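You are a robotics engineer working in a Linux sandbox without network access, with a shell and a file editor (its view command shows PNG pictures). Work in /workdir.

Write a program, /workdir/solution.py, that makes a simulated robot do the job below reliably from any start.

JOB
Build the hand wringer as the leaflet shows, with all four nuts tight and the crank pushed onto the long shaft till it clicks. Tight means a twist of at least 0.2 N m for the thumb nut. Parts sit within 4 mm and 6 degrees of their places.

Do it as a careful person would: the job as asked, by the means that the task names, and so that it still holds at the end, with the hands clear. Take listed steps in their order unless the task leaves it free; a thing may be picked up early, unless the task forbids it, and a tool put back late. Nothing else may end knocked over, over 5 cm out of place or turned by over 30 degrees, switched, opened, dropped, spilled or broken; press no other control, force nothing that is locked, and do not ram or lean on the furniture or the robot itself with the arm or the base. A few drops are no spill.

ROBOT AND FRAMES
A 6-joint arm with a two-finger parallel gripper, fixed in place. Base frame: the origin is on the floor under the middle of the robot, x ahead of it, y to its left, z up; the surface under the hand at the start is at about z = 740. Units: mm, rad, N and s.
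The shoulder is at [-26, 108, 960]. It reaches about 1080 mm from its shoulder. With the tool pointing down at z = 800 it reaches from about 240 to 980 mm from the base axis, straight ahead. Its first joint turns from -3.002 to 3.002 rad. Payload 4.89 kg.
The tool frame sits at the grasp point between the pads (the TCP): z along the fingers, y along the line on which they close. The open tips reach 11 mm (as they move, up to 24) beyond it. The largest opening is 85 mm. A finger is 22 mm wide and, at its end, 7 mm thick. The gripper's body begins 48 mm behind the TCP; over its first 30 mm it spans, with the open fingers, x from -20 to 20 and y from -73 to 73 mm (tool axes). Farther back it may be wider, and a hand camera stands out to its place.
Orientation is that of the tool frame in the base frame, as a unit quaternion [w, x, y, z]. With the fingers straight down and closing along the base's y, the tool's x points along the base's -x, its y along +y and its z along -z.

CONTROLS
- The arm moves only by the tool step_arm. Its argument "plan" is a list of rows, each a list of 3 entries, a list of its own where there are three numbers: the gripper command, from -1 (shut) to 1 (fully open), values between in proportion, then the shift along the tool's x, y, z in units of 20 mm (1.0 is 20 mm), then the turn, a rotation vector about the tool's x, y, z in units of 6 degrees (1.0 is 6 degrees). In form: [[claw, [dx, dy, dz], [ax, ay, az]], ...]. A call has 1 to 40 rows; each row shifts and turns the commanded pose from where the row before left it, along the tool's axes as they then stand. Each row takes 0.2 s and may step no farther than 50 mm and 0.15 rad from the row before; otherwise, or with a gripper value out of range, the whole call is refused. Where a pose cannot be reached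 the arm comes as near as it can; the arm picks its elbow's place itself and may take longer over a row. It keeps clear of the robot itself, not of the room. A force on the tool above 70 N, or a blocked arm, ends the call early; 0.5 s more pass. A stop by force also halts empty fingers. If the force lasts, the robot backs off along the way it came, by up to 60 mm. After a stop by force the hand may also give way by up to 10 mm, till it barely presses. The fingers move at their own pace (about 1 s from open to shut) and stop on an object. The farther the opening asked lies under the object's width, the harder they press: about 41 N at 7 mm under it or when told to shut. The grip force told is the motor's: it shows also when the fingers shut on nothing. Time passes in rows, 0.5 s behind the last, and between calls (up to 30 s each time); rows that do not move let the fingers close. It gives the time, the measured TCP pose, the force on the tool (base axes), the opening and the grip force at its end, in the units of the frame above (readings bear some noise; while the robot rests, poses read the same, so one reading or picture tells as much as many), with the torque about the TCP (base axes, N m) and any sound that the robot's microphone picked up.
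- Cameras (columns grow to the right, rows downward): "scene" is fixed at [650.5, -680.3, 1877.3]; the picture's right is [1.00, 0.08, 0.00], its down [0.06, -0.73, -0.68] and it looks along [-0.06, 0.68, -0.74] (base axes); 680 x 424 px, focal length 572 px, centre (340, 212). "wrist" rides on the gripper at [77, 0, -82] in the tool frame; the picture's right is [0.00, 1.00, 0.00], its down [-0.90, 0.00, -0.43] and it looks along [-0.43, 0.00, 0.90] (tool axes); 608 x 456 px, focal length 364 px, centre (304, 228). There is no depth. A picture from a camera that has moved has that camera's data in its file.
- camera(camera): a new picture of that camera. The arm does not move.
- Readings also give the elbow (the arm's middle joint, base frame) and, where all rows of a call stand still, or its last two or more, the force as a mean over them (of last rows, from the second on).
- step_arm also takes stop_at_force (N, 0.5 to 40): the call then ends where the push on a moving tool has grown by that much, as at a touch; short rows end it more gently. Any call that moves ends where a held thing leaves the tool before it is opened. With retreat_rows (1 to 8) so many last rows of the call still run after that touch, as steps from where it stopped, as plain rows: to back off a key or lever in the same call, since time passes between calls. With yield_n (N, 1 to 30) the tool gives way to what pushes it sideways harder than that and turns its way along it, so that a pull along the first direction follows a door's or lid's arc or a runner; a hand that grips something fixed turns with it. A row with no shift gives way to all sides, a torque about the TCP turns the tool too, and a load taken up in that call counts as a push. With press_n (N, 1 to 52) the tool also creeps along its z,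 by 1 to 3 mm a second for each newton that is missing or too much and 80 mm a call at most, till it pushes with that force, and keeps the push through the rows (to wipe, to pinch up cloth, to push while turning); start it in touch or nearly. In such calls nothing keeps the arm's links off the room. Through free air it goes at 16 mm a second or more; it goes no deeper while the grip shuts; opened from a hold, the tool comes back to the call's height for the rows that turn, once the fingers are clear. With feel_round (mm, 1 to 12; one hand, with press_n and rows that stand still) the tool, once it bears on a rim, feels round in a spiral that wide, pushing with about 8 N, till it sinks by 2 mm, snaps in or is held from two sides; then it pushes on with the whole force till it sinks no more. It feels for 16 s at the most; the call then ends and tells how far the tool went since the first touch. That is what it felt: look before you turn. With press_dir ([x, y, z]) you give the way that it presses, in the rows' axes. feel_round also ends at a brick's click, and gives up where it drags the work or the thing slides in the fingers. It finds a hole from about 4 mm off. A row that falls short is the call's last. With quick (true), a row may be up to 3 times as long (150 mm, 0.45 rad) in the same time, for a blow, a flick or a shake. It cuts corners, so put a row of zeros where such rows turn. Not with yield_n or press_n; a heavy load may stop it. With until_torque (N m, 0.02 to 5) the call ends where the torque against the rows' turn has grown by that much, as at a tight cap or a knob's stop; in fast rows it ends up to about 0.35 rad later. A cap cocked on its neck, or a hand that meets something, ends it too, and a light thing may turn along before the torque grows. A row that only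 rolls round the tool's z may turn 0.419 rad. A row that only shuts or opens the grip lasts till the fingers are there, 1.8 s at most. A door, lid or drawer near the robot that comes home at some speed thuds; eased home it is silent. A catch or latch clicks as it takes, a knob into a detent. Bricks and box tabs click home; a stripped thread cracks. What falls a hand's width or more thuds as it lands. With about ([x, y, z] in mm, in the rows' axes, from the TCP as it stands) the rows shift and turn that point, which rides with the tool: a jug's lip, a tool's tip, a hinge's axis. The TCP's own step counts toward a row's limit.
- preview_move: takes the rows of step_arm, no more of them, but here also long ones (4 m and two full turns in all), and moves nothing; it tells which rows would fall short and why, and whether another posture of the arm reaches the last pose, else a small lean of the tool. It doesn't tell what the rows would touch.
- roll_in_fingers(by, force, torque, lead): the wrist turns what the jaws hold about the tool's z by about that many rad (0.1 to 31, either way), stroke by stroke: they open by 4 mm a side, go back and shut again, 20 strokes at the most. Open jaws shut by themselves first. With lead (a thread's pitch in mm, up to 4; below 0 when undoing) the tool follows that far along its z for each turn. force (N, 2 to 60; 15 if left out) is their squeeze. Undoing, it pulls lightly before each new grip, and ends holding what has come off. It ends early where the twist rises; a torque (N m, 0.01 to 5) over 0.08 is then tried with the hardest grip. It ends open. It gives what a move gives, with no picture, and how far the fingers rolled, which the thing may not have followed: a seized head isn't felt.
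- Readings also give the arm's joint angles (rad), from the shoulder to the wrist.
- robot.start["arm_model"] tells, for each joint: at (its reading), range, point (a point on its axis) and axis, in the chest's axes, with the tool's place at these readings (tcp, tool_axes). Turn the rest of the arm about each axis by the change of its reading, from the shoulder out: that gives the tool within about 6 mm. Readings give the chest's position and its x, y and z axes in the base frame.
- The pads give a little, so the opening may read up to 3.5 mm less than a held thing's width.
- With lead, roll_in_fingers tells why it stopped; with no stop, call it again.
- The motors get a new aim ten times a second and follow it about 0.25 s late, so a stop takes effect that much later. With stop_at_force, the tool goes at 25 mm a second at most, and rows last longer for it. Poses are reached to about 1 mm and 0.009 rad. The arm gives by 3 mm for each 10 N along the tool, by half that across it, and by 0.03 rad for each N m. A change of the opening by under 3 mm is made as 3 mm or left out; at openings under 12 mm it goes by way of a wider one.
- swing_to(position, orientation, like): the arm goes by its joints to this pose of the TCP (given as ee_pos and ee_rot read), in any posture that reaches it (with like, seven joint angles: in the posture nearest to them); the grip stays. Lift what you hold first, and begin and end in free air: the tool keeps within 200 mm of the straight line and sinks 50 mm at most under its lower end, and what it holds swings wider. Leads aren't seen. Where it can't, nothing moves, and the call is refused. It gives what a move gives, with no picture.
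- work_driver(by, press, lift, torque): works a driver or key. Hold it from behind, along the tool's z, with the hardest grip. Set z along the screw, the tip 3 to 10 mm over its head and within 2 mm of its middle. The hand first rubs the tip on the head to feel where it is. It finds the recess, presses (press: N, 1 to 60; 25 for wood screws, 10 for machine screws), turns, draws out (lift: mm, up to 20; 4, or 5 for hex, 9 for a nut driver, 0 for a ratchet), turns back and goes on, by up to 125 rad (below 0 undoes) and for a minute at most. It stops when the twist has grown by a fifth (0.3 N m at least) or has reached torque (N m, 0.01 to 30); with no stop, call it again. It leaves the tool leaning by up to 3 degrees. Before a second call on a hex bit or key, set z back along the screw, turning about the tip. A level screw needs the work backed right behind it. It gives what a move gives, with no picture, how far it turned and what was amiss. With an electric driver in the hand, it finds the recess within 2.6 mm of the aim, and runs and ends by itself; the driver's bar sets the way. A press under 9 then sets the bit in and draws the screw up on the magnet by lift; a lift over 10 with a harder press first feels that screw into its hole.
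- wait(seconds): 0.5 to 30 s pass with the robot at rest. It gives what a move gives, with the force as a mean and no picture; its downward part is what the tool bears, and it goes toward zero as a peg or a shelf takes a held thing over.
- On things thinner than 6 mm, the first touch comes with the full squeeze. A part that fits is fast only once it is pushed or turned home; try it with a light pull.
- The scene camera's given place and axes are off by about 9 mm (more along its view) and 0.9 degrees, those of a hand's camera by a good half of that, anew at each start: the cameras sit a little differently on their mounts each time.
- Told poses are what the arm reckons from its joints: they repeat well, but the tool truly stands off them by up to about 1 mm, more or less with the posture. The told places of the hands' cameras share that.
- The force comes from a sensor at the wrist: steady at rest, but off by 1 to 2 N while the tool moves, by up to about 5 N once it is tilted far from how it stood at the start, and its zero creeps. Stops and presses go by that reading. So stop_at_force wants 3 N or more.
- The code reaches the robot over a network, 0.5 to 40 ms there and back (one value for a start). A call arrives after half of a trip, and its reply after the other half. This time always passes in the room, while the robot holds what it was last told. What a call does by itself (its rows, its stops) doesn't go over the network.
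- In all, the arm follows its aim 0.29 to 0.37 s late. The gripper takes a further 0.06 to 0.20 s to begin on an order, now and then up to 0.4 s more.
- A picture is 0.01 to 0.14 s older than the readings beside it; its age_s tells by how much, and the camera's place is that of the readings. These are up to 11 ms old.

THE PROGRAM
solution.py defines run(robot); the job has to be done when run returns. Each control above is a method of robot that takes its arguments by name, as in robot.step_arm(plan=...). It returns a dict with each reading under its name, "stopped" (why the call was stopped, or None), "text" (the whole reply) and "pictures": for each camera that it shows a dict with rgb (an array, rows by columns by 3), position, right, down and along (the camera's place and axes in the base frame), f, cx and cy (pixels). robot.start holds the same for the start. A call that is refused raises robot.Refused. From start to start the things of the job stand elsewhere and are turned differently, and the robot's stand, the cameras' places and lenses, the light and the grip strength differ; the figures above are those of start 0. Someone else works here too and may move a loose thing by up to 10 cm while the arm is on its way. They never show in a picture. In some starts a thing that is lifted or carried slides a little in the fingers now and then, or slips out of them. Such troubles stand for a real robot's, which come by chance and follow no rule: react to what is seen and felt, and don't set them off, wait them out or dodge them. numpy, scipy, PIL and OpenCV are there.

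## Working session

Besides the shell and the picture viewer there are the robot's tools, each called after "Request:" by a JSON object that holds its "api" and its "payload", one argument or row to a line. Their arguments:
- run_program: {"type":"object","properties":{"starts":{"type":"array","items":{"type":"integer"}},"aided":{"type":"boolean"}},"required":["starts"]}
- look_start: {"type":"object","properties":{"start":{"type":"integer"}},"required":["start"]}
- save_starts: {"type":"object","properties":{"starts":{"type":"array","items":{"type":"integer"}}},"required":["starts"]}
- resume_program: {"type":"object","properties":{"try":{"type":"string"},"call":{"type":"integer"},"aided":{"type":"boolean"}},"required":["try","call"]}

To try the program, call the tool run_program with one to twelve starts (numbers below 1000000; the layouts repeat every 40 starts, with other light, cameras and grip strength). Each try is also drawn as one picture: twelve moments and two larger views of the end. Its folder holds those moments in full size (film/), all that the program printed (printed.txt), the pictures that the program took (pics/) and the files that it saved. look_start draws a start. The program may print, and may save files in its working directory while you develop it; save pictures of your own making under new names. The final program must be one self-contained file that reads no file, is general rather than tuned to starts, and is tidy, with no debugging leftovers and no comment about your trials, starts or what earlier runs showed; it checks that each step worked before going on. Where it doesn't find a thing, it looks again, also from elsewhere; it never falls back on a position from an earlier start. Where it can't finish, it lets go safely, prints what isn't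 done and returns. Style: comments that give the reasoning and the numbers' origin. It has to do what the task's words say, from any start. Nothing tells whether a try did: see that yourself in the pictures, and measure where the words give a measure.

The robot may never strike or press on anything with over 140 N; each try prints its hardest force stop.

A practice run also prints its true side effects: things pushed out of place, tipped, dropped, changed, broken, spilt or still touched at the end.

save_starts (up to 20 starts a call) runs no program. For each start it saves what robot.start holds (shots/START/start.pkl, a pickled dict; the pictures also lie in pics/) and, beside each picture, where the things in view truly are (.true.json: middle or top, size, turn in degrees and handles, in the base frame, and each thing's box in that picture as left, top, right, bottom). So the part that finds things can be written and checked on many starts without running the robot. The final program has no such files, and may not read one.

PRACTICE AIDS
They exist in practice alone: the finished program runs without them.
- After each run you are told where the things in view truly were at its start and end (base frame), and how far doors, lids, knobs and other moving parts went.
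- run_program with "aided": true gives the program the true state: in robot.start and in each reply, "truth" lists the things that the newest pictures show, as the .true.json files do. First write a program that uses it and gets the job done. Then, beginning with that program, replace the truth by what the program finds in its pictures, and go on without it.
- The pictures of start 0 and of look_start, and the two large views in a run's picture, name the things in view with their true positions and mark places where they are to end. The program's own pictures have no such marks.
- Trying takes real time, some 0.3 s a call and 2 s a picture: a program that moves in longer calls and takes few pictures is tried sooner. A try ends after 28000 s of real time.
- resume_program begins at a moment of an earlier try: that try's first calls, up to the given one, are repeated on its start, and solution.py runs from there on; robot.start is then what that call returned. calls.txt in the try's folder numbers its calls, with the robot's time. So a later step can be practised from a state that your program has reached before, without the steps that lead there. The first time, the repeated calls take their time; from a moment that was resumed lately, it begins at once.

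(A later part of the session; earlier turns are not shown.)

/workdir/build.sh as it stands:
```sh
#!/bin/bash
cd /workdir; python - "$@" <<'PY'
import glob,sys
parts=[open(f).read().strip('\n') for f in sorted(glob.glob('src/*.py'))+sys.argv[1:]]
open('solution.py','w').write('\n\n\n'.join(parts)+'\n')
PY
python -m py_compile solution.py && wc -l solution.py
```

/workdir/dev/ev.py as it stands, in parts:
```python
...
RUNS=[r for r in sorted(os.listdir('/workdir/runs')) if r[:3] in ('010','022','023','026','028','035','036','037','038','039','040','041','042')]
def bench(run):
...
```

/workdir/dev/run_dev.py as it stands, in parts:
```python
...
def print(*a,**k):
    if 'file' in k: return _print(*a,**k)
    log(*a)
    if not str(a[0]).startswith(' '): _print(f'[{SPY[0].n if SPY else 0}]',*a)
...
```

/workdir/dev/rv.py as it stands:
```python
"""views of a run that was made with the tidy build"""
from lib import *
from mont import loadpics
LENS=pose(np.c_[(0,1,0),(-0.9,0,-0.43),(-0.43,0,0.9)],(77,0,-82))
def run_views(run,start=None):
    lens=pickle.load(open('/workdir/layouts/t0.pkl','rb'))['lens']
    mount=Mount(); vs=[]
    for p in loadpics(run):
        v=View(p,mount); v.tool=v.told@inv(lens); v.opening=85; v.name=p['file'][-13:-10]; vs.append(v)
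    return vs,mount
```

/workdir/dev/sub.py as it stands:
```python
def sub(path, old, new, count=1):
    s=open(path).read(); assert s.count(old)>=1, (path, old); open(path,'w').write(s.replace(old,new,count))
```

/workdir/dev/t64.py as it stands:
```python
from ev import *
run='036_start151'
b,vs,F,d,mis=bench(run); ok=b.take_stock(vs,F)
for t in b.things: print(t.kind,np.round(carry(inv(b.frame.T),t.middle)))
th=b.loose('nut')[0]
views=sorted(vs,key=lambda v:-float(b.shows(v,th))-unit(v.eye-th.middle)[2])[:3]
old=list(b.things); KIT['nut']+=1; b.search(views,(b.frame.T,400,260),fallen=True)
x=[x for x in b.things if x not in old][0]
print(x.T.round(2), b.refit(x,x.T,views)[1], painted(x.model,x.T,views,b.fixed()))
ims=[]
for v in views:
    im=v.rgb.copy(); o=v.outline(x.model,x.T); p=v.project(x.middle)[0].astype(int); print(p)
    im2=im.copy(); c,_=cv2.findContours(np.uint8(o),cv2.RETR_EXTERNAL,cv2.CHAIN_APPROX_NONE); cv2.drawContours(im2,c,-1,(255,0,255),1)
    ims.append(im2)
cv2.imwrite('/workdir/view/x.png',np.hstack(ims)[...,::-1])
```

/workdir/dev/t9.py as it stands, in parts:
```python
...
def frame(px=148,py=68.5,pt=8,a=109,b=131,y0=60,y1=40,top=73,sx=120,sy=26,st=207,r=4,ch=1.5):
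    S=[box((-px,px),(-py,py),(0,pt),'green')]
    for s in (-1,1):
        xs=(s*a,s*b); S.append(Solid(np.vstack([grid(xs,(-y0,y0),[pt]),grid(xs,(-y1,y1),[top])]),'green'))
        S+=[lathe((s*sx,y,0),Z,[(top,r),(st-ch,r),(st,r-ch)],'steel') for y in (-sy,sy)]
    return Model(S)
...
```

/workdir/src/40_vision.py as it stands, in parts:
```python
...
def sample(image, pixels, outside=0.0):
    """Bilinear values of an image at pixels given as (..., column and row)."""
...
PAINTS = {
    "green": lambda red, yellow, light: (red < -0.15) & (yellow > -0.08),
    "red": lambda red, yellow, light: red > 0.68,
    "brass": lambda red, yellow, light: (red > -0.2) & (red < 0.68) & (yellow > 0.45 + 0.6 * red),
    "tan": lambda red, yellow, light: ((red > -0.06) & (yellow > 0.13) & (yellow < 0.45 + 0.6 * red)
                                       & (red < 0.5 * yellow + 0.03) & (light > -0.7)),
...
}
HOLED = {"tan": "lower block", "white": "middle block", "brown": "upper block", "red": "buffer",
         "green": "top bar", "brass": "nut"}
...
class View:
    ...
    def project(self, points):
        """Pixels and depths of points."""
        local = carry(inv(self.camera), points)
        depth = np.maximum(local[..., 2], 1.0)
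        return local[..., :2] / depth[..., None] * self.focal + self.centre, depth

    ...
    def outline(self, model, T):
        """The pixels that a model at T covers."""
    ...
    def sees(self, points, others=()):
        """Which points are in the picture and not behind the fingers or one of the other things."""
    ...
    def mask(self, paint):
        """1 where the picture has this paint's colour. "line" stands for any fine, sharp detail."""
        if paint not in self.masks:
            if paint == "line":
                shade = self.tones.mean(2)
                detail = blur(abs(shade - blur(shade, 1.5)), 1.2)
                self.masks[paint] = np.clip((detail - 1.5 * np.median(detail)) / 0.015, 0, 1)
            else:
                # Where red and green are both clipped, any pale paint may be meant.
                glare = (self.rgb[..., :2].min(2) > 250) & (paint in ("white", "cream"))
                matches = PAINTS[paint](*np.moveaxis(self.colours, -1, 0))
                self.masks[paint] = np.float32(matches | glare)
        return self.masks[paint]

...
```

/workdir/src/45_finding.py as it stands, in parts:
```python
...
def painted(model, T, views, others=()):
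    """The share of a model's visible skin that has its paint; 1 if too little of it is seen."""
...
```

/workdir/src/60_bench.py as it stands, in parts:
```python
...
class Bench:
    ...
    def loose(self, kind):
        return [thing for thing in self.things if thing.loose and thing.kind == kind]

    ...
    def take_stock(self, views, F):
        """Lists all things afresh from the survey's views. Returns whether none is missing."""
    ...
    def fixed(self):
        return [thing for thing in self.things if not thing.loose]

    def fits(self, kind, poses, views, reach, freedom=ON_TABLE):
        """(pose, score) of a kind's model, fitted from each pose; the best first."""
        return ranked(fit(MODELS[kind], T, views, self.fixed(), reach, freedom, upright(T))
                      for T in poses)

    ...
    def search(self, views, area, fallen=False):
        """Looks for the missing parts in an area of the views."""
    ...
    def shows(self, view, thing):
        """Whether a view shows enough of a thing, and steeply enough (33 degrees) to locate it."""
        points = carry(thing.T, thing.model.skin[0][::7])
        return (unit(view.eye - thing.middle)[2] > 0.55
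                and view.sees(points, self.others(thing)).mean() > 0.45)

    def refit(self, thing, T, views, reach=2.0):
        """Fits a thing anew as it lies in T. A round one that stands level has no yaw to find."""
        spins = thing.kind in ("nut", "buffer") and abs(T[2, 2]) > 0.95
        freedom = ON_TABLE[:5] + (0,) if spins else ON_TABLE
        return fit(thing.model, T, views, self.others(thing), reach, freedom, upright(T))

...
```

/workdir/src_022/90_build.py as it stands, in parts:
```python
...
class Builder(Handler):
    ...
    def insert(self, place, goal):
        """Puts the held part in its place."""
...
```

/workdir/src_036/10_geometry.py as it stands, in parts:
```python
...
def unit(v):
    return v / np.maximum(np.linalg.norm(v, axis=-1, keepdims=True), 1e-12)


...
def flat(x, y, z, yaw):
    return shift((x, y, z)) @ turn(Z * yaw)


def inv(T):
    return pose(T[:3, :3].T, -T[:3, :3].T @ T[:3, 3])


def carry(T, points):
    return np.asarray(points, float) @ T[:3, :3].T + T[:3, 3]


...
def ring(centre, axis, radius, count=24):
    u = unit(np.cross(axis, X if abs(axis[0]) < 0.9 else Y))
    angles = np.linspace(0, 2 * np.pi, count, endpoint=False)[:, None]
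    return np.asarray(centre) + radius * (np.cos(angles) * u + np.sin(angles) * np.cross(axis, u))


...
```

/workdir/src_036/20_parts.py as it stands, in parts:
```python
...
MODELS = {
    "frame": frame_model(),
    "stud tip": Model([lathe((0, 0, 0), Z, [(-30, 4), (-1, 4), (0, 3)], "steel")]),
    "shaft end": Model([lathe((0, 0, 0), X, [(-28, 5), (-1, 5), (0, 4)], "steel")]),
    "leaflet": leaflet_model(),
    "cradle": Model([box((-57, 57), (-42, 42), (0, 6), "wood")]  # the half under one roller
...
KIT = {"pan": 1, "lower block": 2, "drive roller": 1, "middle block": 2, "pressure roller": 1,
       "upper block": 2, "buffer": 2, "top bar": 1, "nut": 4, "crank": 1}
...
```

```bash
cd /workdir/dev && export OMP_NUM_THREADS=1 OPENBLAS_NUM_THREADS=1 && (timeout 570 python ev.py 0 > /tmp/a0.txt 2>&1 & timeout 570 python ev.py 1 > /tmp/a1.txt 2>&1; wait); cat /tmp/a0.txt /tmp/a1.txt | sort | grep -v 'True \[\] \[\]'; cat /tmp/a0.txt /tmp/a1.txt | wc -l; python t64.py 2>&1 | tail -3
```

```text
010_start16 0.31 False [] [] 8
010_start37 0.25 False [] [] 8
022_start7 0.45 True [] [('pan', np.float64(3.6), np.float64(0.4))] 9
023_start58 0.33 True [] [('buffer', np.float64(3.0), 0)] 9
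023_start66 0.3 True [] [('nut', np.float64(3.1), 0), ('pan', np.float64(3.4), np.float64(0.1))] 9
035_start145 0.26 False ['nut'] [] 9
60
[-55 101]
[ 72 358]
[304 510]
```

```bash
cd /workdir/dev && export OMP_NUM_THREADS=1 OPENBLAS_NUM_THREADS=1 && grep -n "seen = max" ../src/60_bench.py && cat > t65.py <<'E'
from ev import *
ims=[]
b,vs,F,d,mis=bench('036_start151')
for v in vs[2:5]:
    im=v.rgb.copy(); c,_=cv2.findContours(np.uint8(v.free<0.5),cv2.RETR_LIST,cv2.CHAIN_APPROX_NONE); cv2.drawContours(im,c,-1,(255,0,255),1); ims.append(im)
row1=np.hstack(ims)
b,vs,F,d,mis=bench('035_start145'); b.take_stock(vs,F)
for k,T,l in d['things']:
    if k=='nut':
        near=min(np.linalg.norm(t.T[:2,3]-T[:2,3]) for t in b.loose('nut'))
        print(np.round((inv(F)@T)[:3,3]),round(near,1))
        if near>10:
            N=T
            print([(round(float(v.sees(carry(T,MODELS['nut'].corners)).mean()),2),v.project(T[:3,3])[0].round().tolist()) for v in vs])
            print([round(s,2) for _,s in b.fits('nut',[flat(*T[:2,3],b.table,0)],vs,2)])
best=sorted(vs,key=lambda v:-v.sees(carry(N,MODELS['nut'].corners)).mean())[:3]
ims=[]
for v in best:
    im=v.rgb.copy(); cv2.circle(im,tuple(v.project(N[:3,3])[0].astype(int).tolist()),22,(255,0,255),1); ims.append(im)
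cv2.imwrite('/workdir/view/x.png',np.vstack([row1,np.hstack(ims)])[...,::-1])
E
python t65.py
```

```text
181:            seen = max(view.sees(carry(T, thing.model.corners)).mean() for view in views)
[ 112. -180.   -0.] 1.2
[  61. -134.   -0.] 1.3
[ 374. -221.   -0.] 1.6
[288. 113.  -0.] 337.4
[(1.0, [356.0, 375.0]), (0.0, [75.0, 371.0]), (0.0, [-178.0, 372.0]), (0.0, [382.0, 558.0]), (0.0, [-158.0, 159.0]), (0.0, [481.0, 344.0]), (1.0, [329.0, 411.0]), (1.0, [333.0, 231.0]), (1.0, [148.0, 213.0])]
[np.float64(0.85)]
```

View /workdir/view/x.png

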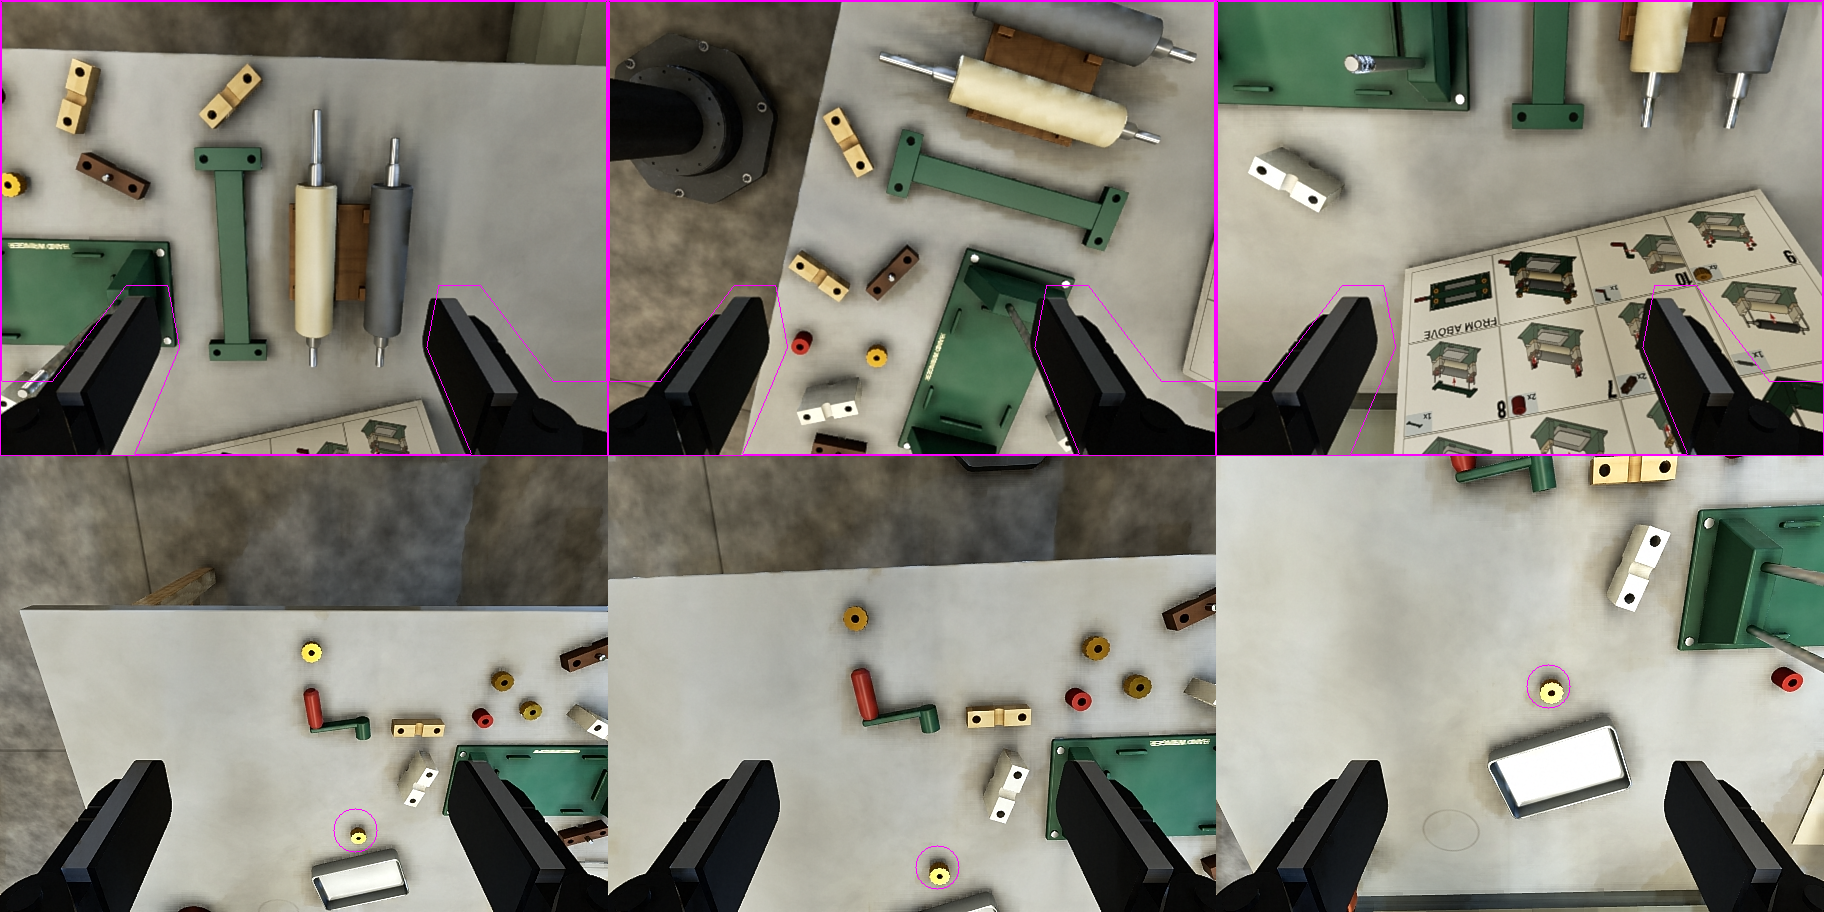

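```bash
cd /workdir/dev && export OMP_NUM_THREADS=1 OPENBLAS_NUM_THREADS=1 && cat > t66.py <<'E'
"""colours on the tops of all nuts in all surveys: how much passes as brass"""
from ev import *
rows=[]
for run in RUNS[12:]:
    b,vs,F,d,mis=bench(run)
    for k,T,l in d['things']:
        if k!='nut': continue
        P=carry(T,ring((0,0,16),Z,8.3,24)); sh=[]
        for v in vs:
            if v.sees(P).all():
                px=v.project(P)[0]; m=sample(v.mask('brass'),px).mean(); sh.append(m)
                rgb=np.median(sample(np.float32(v.rgb),px),0); col=np.median(sample(np.float32(v.colours),px),0)
                if m<0.5 and rgb[0]>200: rows.append((run,rgb.round().tolist(),col.round(2).tolist(),round(float(m),2)))
        if sh and np.mean(sh)<0.5: print('LOW',run,np.round(sh,2))
print(len(rows))
for r in rows[::max(1,len(rows)//40)]: print(r)
E
python t66.py
```

```text
LOW 035_start145 [0.51 0.8  0.13 0.  ]
34
('022_start2', [245.0, 228.0, 135.0], [0.009999999776482582, 0.09000000357627869, 0.20999999344348907], 0.18)
('023_start61', [255.0, 255.0, 181.0], [0.009999999776482582, 0.28999999165534973, 0.14000000059604645], 0.0)
('023_start61', [255.0, 255.0, 156.0], [0.009999999776482582, 0.41999998688697815, 0.14000000059604645], 0.42)
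('023_start62', [236.0, 235.0, 138.0], [-0.029999999329447746, 0.38999998569488525, 0.3400000035762787], 0.25)
('023_start66', [255.0, 251.0, 155.0], [-0.05000000074505806, 0.3400000035762787, 0.1599999964237213], 0.24)
('023_start66', [255.0, 252.0, 165.0], [-0.05999999865889549, 0.28999999165534973, 0.1599999964237213], 0.01)
('023_start69', [255.0, 255.0, 163.0], [0.0, 0.33000001311302185, 0.3199999928474426], 0.0)
('023_start70', [233.0, 232.0, 146.0], [-0.10000000149011612, 0.3100000023841858, 0.6200000047683716], 0.0)
('023_start76', [217.0, 201.0, 124.0], [-0.009999999776482582, 0.3700000047683716, -0.009999999776482582], 0.22)
('023_start76', [254.0, 254.0, 198.0], [-0.05999999865889549, 0.12999999523162842, 0.14000000059604645], 0.0)
('023_start76', [255.0, 255.0, 199.0], [-0.05999999865889549, 0.12999999523162842, 0.14000000059604645], 0.0)
('023_start77', [255.0, 250.0, 176.0], [-0.10999999940395355, 0.20999999344348907, 0.3100000023841858], 0.0)
('026_start110', [234.0, 235.0, 155.0], [-0.029999999329447746, 0.36000001430511475, 0.5799999833106995], 0.3)
('026_start110', [214.0, 186.0, 69.0], [0.10000000149011612, 0.5400000214576721, 0.09000000357627869], 0.47)
('026_start116', [255.0, 255.0, 202.0], [-0.019999999552965164, 0.11999999731779099, 0.17000000178813934], 0.0)
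('026_start93', [200.0, 167.0, 83.0], [0.15000000596046448, 0.5199999809265137, 0.20000000298023224], 0.46)
('026_start96', [246.0, 242.0, 142.0], [-0.0, 0.38999998569488525, 0.4099999964237213], 0.04)
('028_start121', [254.0, 255.0, 195.0], [-0.009999999776482582, 0.18000000715255737, 0.2800000011920929], 0.0)
('028_start133', [242.0, 241.0, 182.0], [-0.009999999776482582, 0.20000000298023224, 0.20000000298023224], 0.0)
('028_start136', [254.0, 254.0, 170.0], [-0.009999999776482582, 0.30000001192092896, 0.4099999964237213], 0.0)
('028_start136', [245.0, 248.0, 149.0], [0.0, 0.44999998807907104, 0.23000000417232513], 0.5)
('035_start141', [255.0, 255.0, 166.0], [0.009999999776482582, 0.3799999952316284, 0.1899999976158142], 0.32)
('035_start144', [255.0, 255.0, 152.0], [-0.029999999329447746, 0.41999998688697815, 0.14000000059604645], 0.43)
('035_start145', [255.0, 255.0, 169.0], [0.0, 0.3400000035762787, 0.1899999976158142], 0.13)
('035_start145', [255.0, 255.0, 171.0], [0.0, 0.33000001311302185, 0.27000001072883606], 0.0)
('035_start146', [247.0, 239.0, 168.0], [-0.019999999552965164, 0.25, 0.2800000011920929], 0.0)
('035_start147', [226.0, 241.0, 164.0], [-0.029999999329447746, 0.3100000023841858, 0.2800000011920929], 0.0)
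('035_start147', [225.0, 240.0, 163.0], [-0.029999999329447746, 0.3100000023841858, 0.27000001072883606], 0.0)
('036_start148', [255.0, 255.0, 187.0], [-0.05000000074505806, 0.2199999988079071, 0.14000000059604645], 0.0)
('036_start156', [255.0, 254.0, 154.0], [0.03999999910593033, 0.4300000071525574, 0.10000000149011612], 0.05)
('036_start156', [243.0, 255.0, 231.0], [-0.0, 0.07999999821186066, 0.17000000178813934], 0.0)
('036_start157', [255.0, 255.0, 158.0], [-0.05999999865889549, 0.33000001311302185, 0.30000001192092896], 0.0)
('036_start157', [255.0, 255.0, 172.0], [-0.05999999865889549, 0.23999999463558197, 0.27000001072883606], 0.0)
('036_start157', [255.0, 255.0, 156.0], [-0.05999999865889549, 0.3499999940395355, 0.20000000298023224], 0.37)
```

```bash
cd /workdir && python - <<'E'
import sys; sys.path.insert(0,'dev')
from sub import sub
sub('src/40_vision.py','''                # Where red and green are both clipped, any pale paint may be meant.
                glare = (self.rgb[..., :2].min(2) > 250) & (paint in ("white", "cream"))
                matches = PAINTS[paint](*np.moveaxis(self.colours, -1, 0))
                self.masks[paint] = np.float32(matches | glare)
''','''                red, yellow, light = np.moveaxis(self.colours, -1, 0)
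                glare = (self.rgb[..., :2].min(2) > 250) & (yellow > GLARING.get(paint, np.inf))
                self.masks[paint] = np.float32(PAINTS[paint](red, yellow, light) | glare)
''')
sub('src/40_vision.py','''HOLED = {''','''# Where red and green are both clipped, any pale paint may be meant, or brass that mirrors a lamp:
# the least yellowness that each of them keeps there.
GLARING = {"white": -np.inf, "cream": -np.inf, "brass": 0.13}
HOLED = {''')
sub('src/60_bench.py','''            seen = max(view.sees(carry(T, thing.model.corners)).mean() for view in views)
            if seen > 0.2 and painted(thing.model, T, views, self.fixed()) > 0.4 and not crowded:
''','''            glimpsed = thing.loose and all(view.sees(carry(T, thing.model.corners)).mean() < 0.45
                                           for view in views)
            if painted(thing.model, T, views, self.fixed()) > 0.4 and not (crowded or glimpsed):
''')
E
cd dev; export OMP_NUM_THREADS=1 OPENBLAS_NUM_THREADS=1; (timeout 570 python ev.py 0 > /tmp/a0.txt 2>&1 & timeout 570 python ev.py 1 > /tmp/a1.txt 2>&1; wait); cat /tmp/a0.txt /tmp/a1.txt | sort | grep -v 'True \[\] \[\]'; cat /tmp/a0.txt /tmp/a1.txt | wc -l
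```

```text
010_start37 0.25 False [] [] 8
022_start7 0.45 True [] [('pan', np.float64(3.6), np.float64(0.4))] 9
023_start58 0.33 True [] [('buffer', np.float64(3.0), 0)] 9
023_start66 0.3 True [] [('nut', np.float64(3.1), 0), ('pan', np.float64(3.4), np.float64(0.1))] 9
60
```

```bash
cd /workdir/dev && export OMP_NUM_THREADS=1 OPENBLAS_NUM_THREADS=1 && (timeout 570 python t61.py 0 9 > /tmp/a0.txt 2>&1 & timeout 570 python t61.py 1 9 > /tmp/a1.txt 2>&1; wait); cat /tmp/a0.txt /tmp/a1.txt | sort
```

```text
035_start140 True [] 34
035_start141 True [] 34
035_start142 True [] 36
035_start143 True [] 35
035_start144 True [] 37
035_start145 True [] FALSE top bar [-245. -379.    6.] 36
035_start146 True [] 35
035_start147 True [] 35
036_start148 True [] 36
036_start149 True [] 34
036_start150 True [] 35
036_start151 True [] 34
036_start152 True [] 34
036_start153 True [] 33
036_start154 True [] 36
036_start155 True [] 33
036_start156 True [] 36
036_start157 True [] 36
```

```bash
cd /workdir/dev && export OMP_NUM_THREADS=1 OPENBLAS_NUM_THREADS=1 && cat > t64.py <<'E'
from ev import *
run='035_start145'; kind='top bar'
b,vs,F,d,mis=bench(run); ok=b.take_stock(vs,F)
th=b.loose(kind)[0]
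views=sorted(vs,key=lambda v:-float(b.shows(v,th))-unit(v.eye-th.middle)[2])[:3]
old=list(b.things); KIT[kind]+=1; b.search(views,(b.frame.T,400,260),fallen=True)
x=[x for x in b.things if x not in old][0]
print(x.T.round(2), b.refit(x,x.T,views)[1], painted(x.model,x.T,views,b.fixed()))
ims=[]
for v in views:
    im2=v.rgb.copy(); c,_=cv2.findContours(np.uint8(v.outline(x.model,x.T)),cv2.RETR_EXTERNAL,cv2.CHAIN_APPROX_NONE); cv2.drawContours(im2,c,-1,(255,0,255),1)
    ims.append(im2); print(v.sees(carry(x.T,x.model.corners)).mean())
cv2.imwrite('/workdir/view/x.png',np.hstack(ims)[...,::-1])
E
python t64.py
```

```text
[[  1.    -0.03   0.   404.85]
 [  0.03   1.     0.   295.5 ]
 [  0.     0.     1.   740.05]
 [  0.     0.     0.     1.  ]] 0.6363380849443531 0.8385417
0.5
0.5
0.5
```

View /workdir/view/x.png

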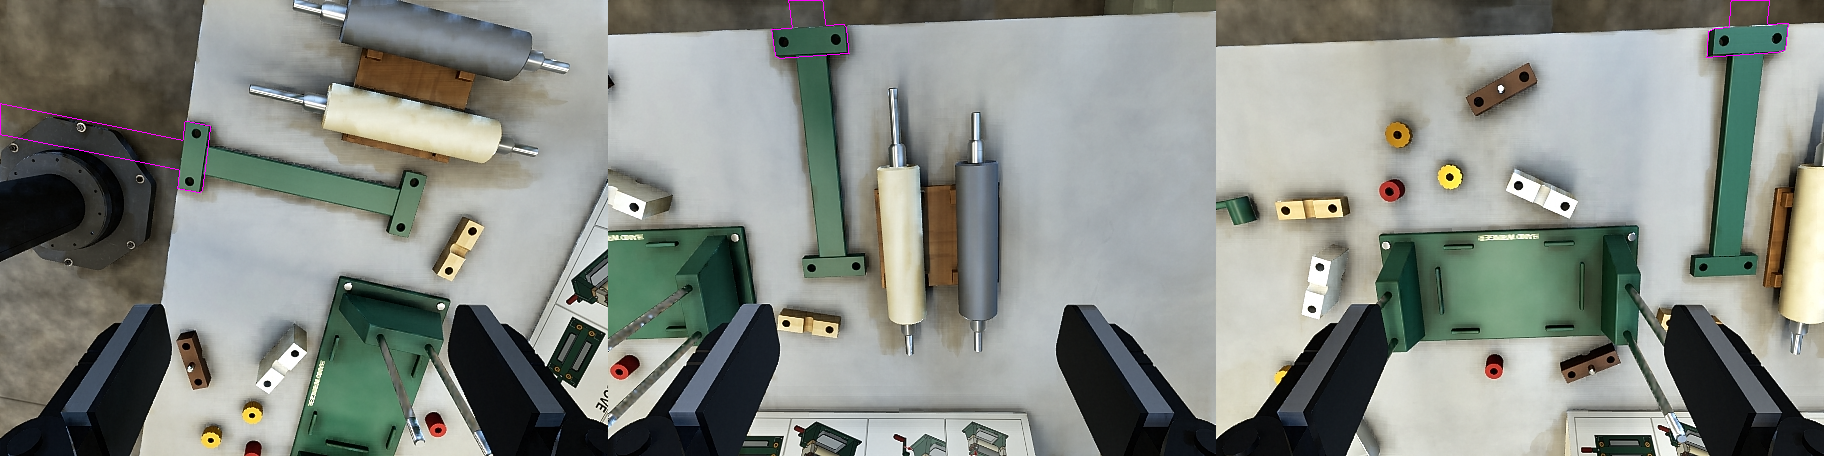

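```bash
cd /workdir && python - <<'E'
import sys; sys.path.insert(0,'dev')
from sub import sub
sub('src/60_bench.py','''.mean() < 0.45
                                           for view in views)''','''.mean() <= 0.5
                                           for view in views)''')
E
cd dev; export OMP_NUM_THREADS=1 OPENBLAS_NUM_THREADS=1; (timeout 570 python ev.py 0 > /tmp/a0.txt 2>&1 & timeout 570 python ev.py 1 > /tmp/a1.txt 2>&1; wait); cat /tmp/a0.txt /tmp/a1.txt | sort | grep -v 'True \[\] \[\]'; cat /tmp/a0.txt /tmp/a1.txt | wc -l
```

```text
010_start37 0.25 False [] [] 8
022_start7 0.45 True [] [('pan', np.float64(3.6), np.float64(0.4))] 9
023_start58 0.33 True [] [('buffer', np.float64(3.0), 0)] 9
023_start66 0.3 True [] [('nut', np.float64(3.1), 0), ('pan', np.float64(3.4), np.float64(0.1))] 9
60
```

```bash
cd /workdir/dev && export OMP_NUM_THREADS=1 OPENBLAS_NUM_THREADS=1 && (timeout 280 python dry.py ../layouts/t37.pkl > /tmp/a0.txt 2>&1 & timeout 280 python dry.py ../layouts/t5.pkl > /tmp/a1.txt 2>&1; wait); tail -n 5 /tmp/a0.txt /tmp/a1.txt; cd .. && ./build.sh && python dev/lint.py
```

```text
==> /tmp/a0.txt <==
../layouts/t37.pkl ok ['pan:-30°', 'MOVE pan', 'span110/-12']  rows 6546 cpu 26 34/11:130e107(2s) 34/17:170e164(1s)

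==> /tmp/a1.txt <==
../layouts/t5.pkl ok ['MOVE middle block', 'MOVE upper block']  rows 6010 cpu 36 23/9:130e464(1s) 31/13:90e202(2s) 38/15:130e197(4s) 32/14:130e405(2s) 30/15:130e266(3s) 36/14:90e186(1s)
2538 solution.py
unused top ['run']
unused methods []
unused attrs set()
unused local sweep 1065 {'score'}
undefined set()
long []
```

Request:
{"api": "run_program", "payload": {
  "starts": [152,157]
}}

```text
start 152: the program ran to its end; ended at 2206 s after 851 calls; force stops 0; side effects: none; picture: runs/037_start152/film.png
truly, at the start (base frame, mm): lower bearing block middle [449.0, -366.0, 749.0], turned 175.0 degrees; middle bearing block middle [781.0, -97.0, 762.0], turned -108.0 degrees; upper bearing block middle [544.0, -243.0, 754.0], turned 12.0 degrees; rubber buffer middle [799.0, -354.0, 750.0], turned 23.0 degrees; lower bearing block middle [532.0, -360.0, 749.0], turned 105.0 degrees; middle bearing block middle [604.0, -292.0, 762.0], turned -180.0 degrees; upper bearing block middle [554.0, -118.0, 754.0], turned 116.0 degrees; rubber buffer middle [855.0, -434.0, 750.0], turned 114.0 degrees; drive roller middle [651.0, 75.0, 768.0], turned -87.0 degrees; pressure roller middle [661.0, 157.0, 768.0], turned -87.0 degrees; top bar middle [651.0, -22.0, 746.0], turned 0.0 degrees; drip pan middle [791.0, -622.0, 753.0], turned -70.0 degrees; thumb nut middle [737.0, -483.0, 748.0], turned 79.0 degrees; thumb nut middle [538.0, -579.0, 748.0], turned 74.0 degrees; thumb nut middle [479.0, -460.0, 748.0], turned 17.0 degrees; thumb nut middle [466.0, -618.0, 748.0], turned 76.0 degrees
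truly, at the end (base frame, mm): lower bearing block middle [685.0, -129.0, 824.0], turned -90.0 degrees; middle bearing block middle [686.0, -129.0, 855.0], turned -90.0 degrees; upper bearing block middle [685.0, -129.0, 892.0], turned 90.0 degrees; lower bearing block middle [685.0, -369.0, 824.0], turned 90.0 degrees; middle bearing block middle [686.0, -369.0, 855.0], turned -90.0 degrees; upper bearing block middle [685.0, -370.0, 891.0], turned 90.0 degrees; rubber buffer middle [685.0, -371.0, 904.0], turned 147.0 degrees; drive roller middle [685.0, -261.0, 832.0], turned 180.0 degrees; pressure roller middle [686.0, -248.0, 876.0], turned -180.0 degrees; top bar middle [686.0, -250.0, 921.0], turned -90.0 degrees; drip pan middle [685.0, -249.0, 761.0], turned -90.0 degrees; thumb nut middle [659.0, -370.0, 934.0], turned 14.0 degrees; thumb nut middle [711.0, -370.0, 934.0], turned -31.0 degrees; thumb nut middle [659.0, -130.0, 935.0], turned 87.0 degrees; wringer crank middle [686.0, -434.0, 799.0], turned 2.0 degrees
The wringer is built.

start 157: the program ran to its end; ended at 2326 s after 873 calls; force stops 0; side effects: none; picture: runs/037_start157/film.png
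truly, at the start (base frame, mm): lower bearing block middle [522.0, 456.0, 749.0], turned -45.0 degrees; middle bearing block middle [666.0, 291.0, 762.0], turned -44.0 degrees; upper bearing block middle [759.0, 319.0, 754.0], turned 30.0 degrees; rubber buffer middle [669.0, 401.0, 750.0], turned -45.0 degrees; lower bearing block middle [461.0, 499.0, 749.0], turned -15.0 degrees; middle bearing block middle [584.0, 423.0, 762.0], turned 90.0 degrees; upper bearing block middle [828.0, 261.0, 754.0], turned 57.0 degrees; rubber buffer middle [780.0, 219.0, 750.0], turned -76.0 degrees; drive roller middle [470.0, 663.0, 768.0], turned -51.0 degrees; pressure roller middle [430.0, 735.0, 768.0], turned -51.0 degrees; top bar middle [594.0, 631.0, 746.0], turned 48.0 degrees; drip pan middle [1035.0, 405.0, 753.0], turned 160.0 degrees; thumb nut middle [975.0, 242.0, 748.0], turned -76.0 degrees; thumb nut middle [633.0, 374.0, 748.0], turned -54.0 degrees; thumb nut middle [921.0, 293.0, 748.0], turned 137.0 degrees; thumb nut middle [784.0, 159.0, 748.0], turned 52.0 degrees
truly, at the end (base frame, mm): lower bearing block middle [682.0, 570.0, 824.0], turned -45.0 degrees; middle bearing block middle [852.0, 400.0, 855.0], turned 135.0 degrees; upper bearing block middle [852.0, 401.0, 891.0], turned -45.0 degrees; rubber buffer middle [852.0, 401.0, 904.0], turned 157.0 degrees; lower bearing block middle [852.0, 399.0, 824.0], turned 135.0 degrees; middle bearing block middle [682.0, 570.0, 855.0], turned 135.0 degrees; upper bearing block middle [682.0, 569.0, 892.0], turned 134.0 degrees; rubber buffer middle [682.0, 569.0, 905.0], turned -40.0 degrees; drive roller middle [775.0, 477.0, 832.0], turned -135.0 degrees; pressure roller middle [767.0, 486.0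, 876.0], turned -135.0 degrees; top bar middle [767.0, 486.0, 920.0], turned -45.0 degrees; drip pan middle [767.0, 484.0, 761.0], turned 135.0 degrees; thumb nut middle [870.0, 418.0, 934.0], turned -168.0 degrees; thumb nut middle [664.0, 551.0, 935.0], turned -58.0 degrees; thumb nut middle [834.0, 381.0, 934.0], turned 35.0 degrees; thumb nut middle [701.0, 588.0, 935.0], turned 43.0 degrees
Trying again, since the fingers did not get hold of the nut.
The wringer is built.
```

View /workdir/runs/037_start152/film.png

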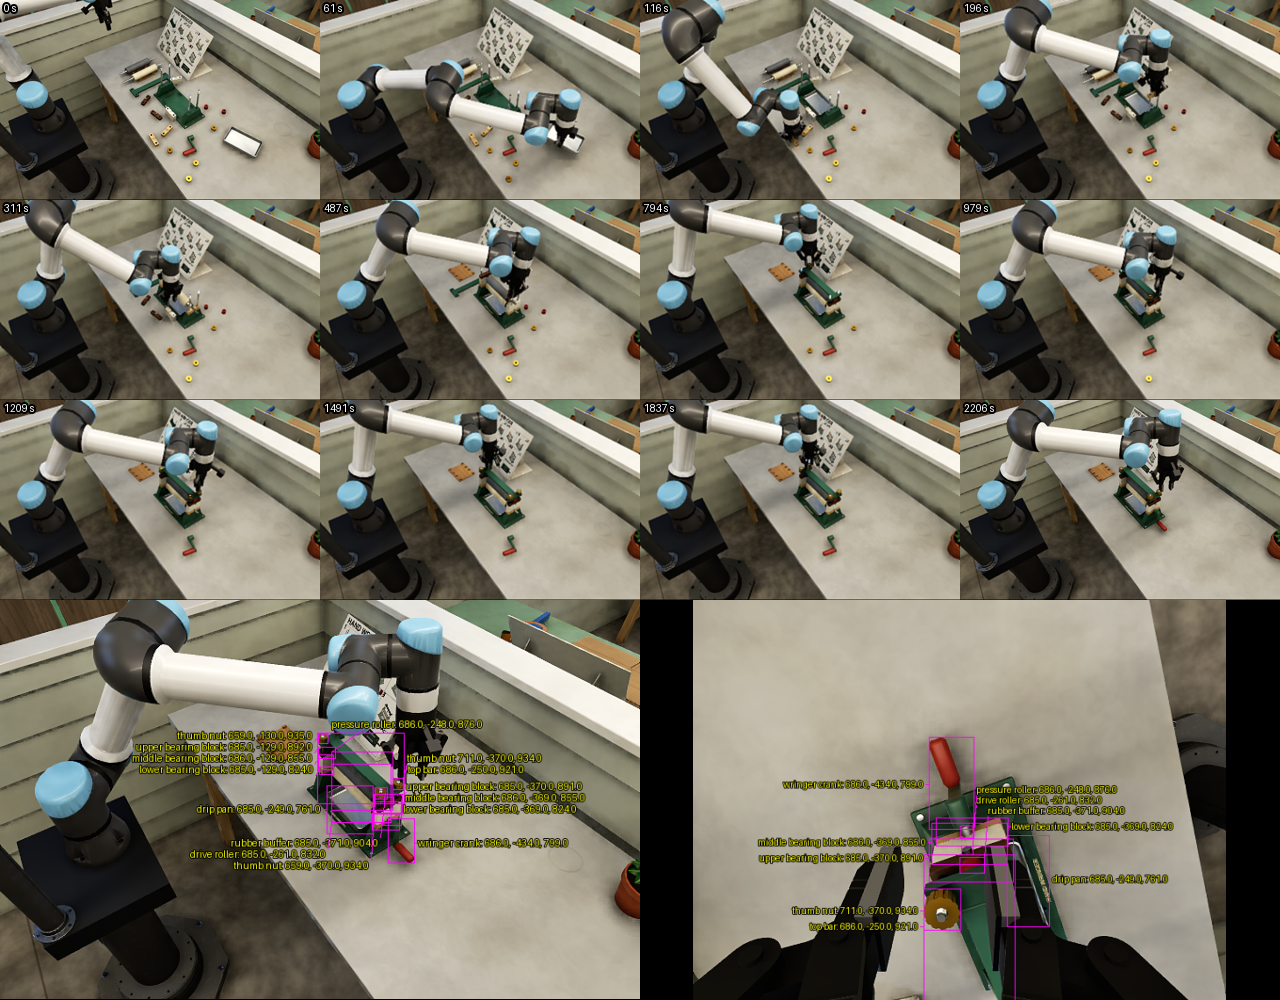

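```bash
cd /workdir && cp -r src src_037 && cp solution.py src_037/solution.txt && df -h . | tail -1 && du -sh runs
```

```text
/dev/vda        252G  6.9G   75G   9% /
5.1G	runs
```

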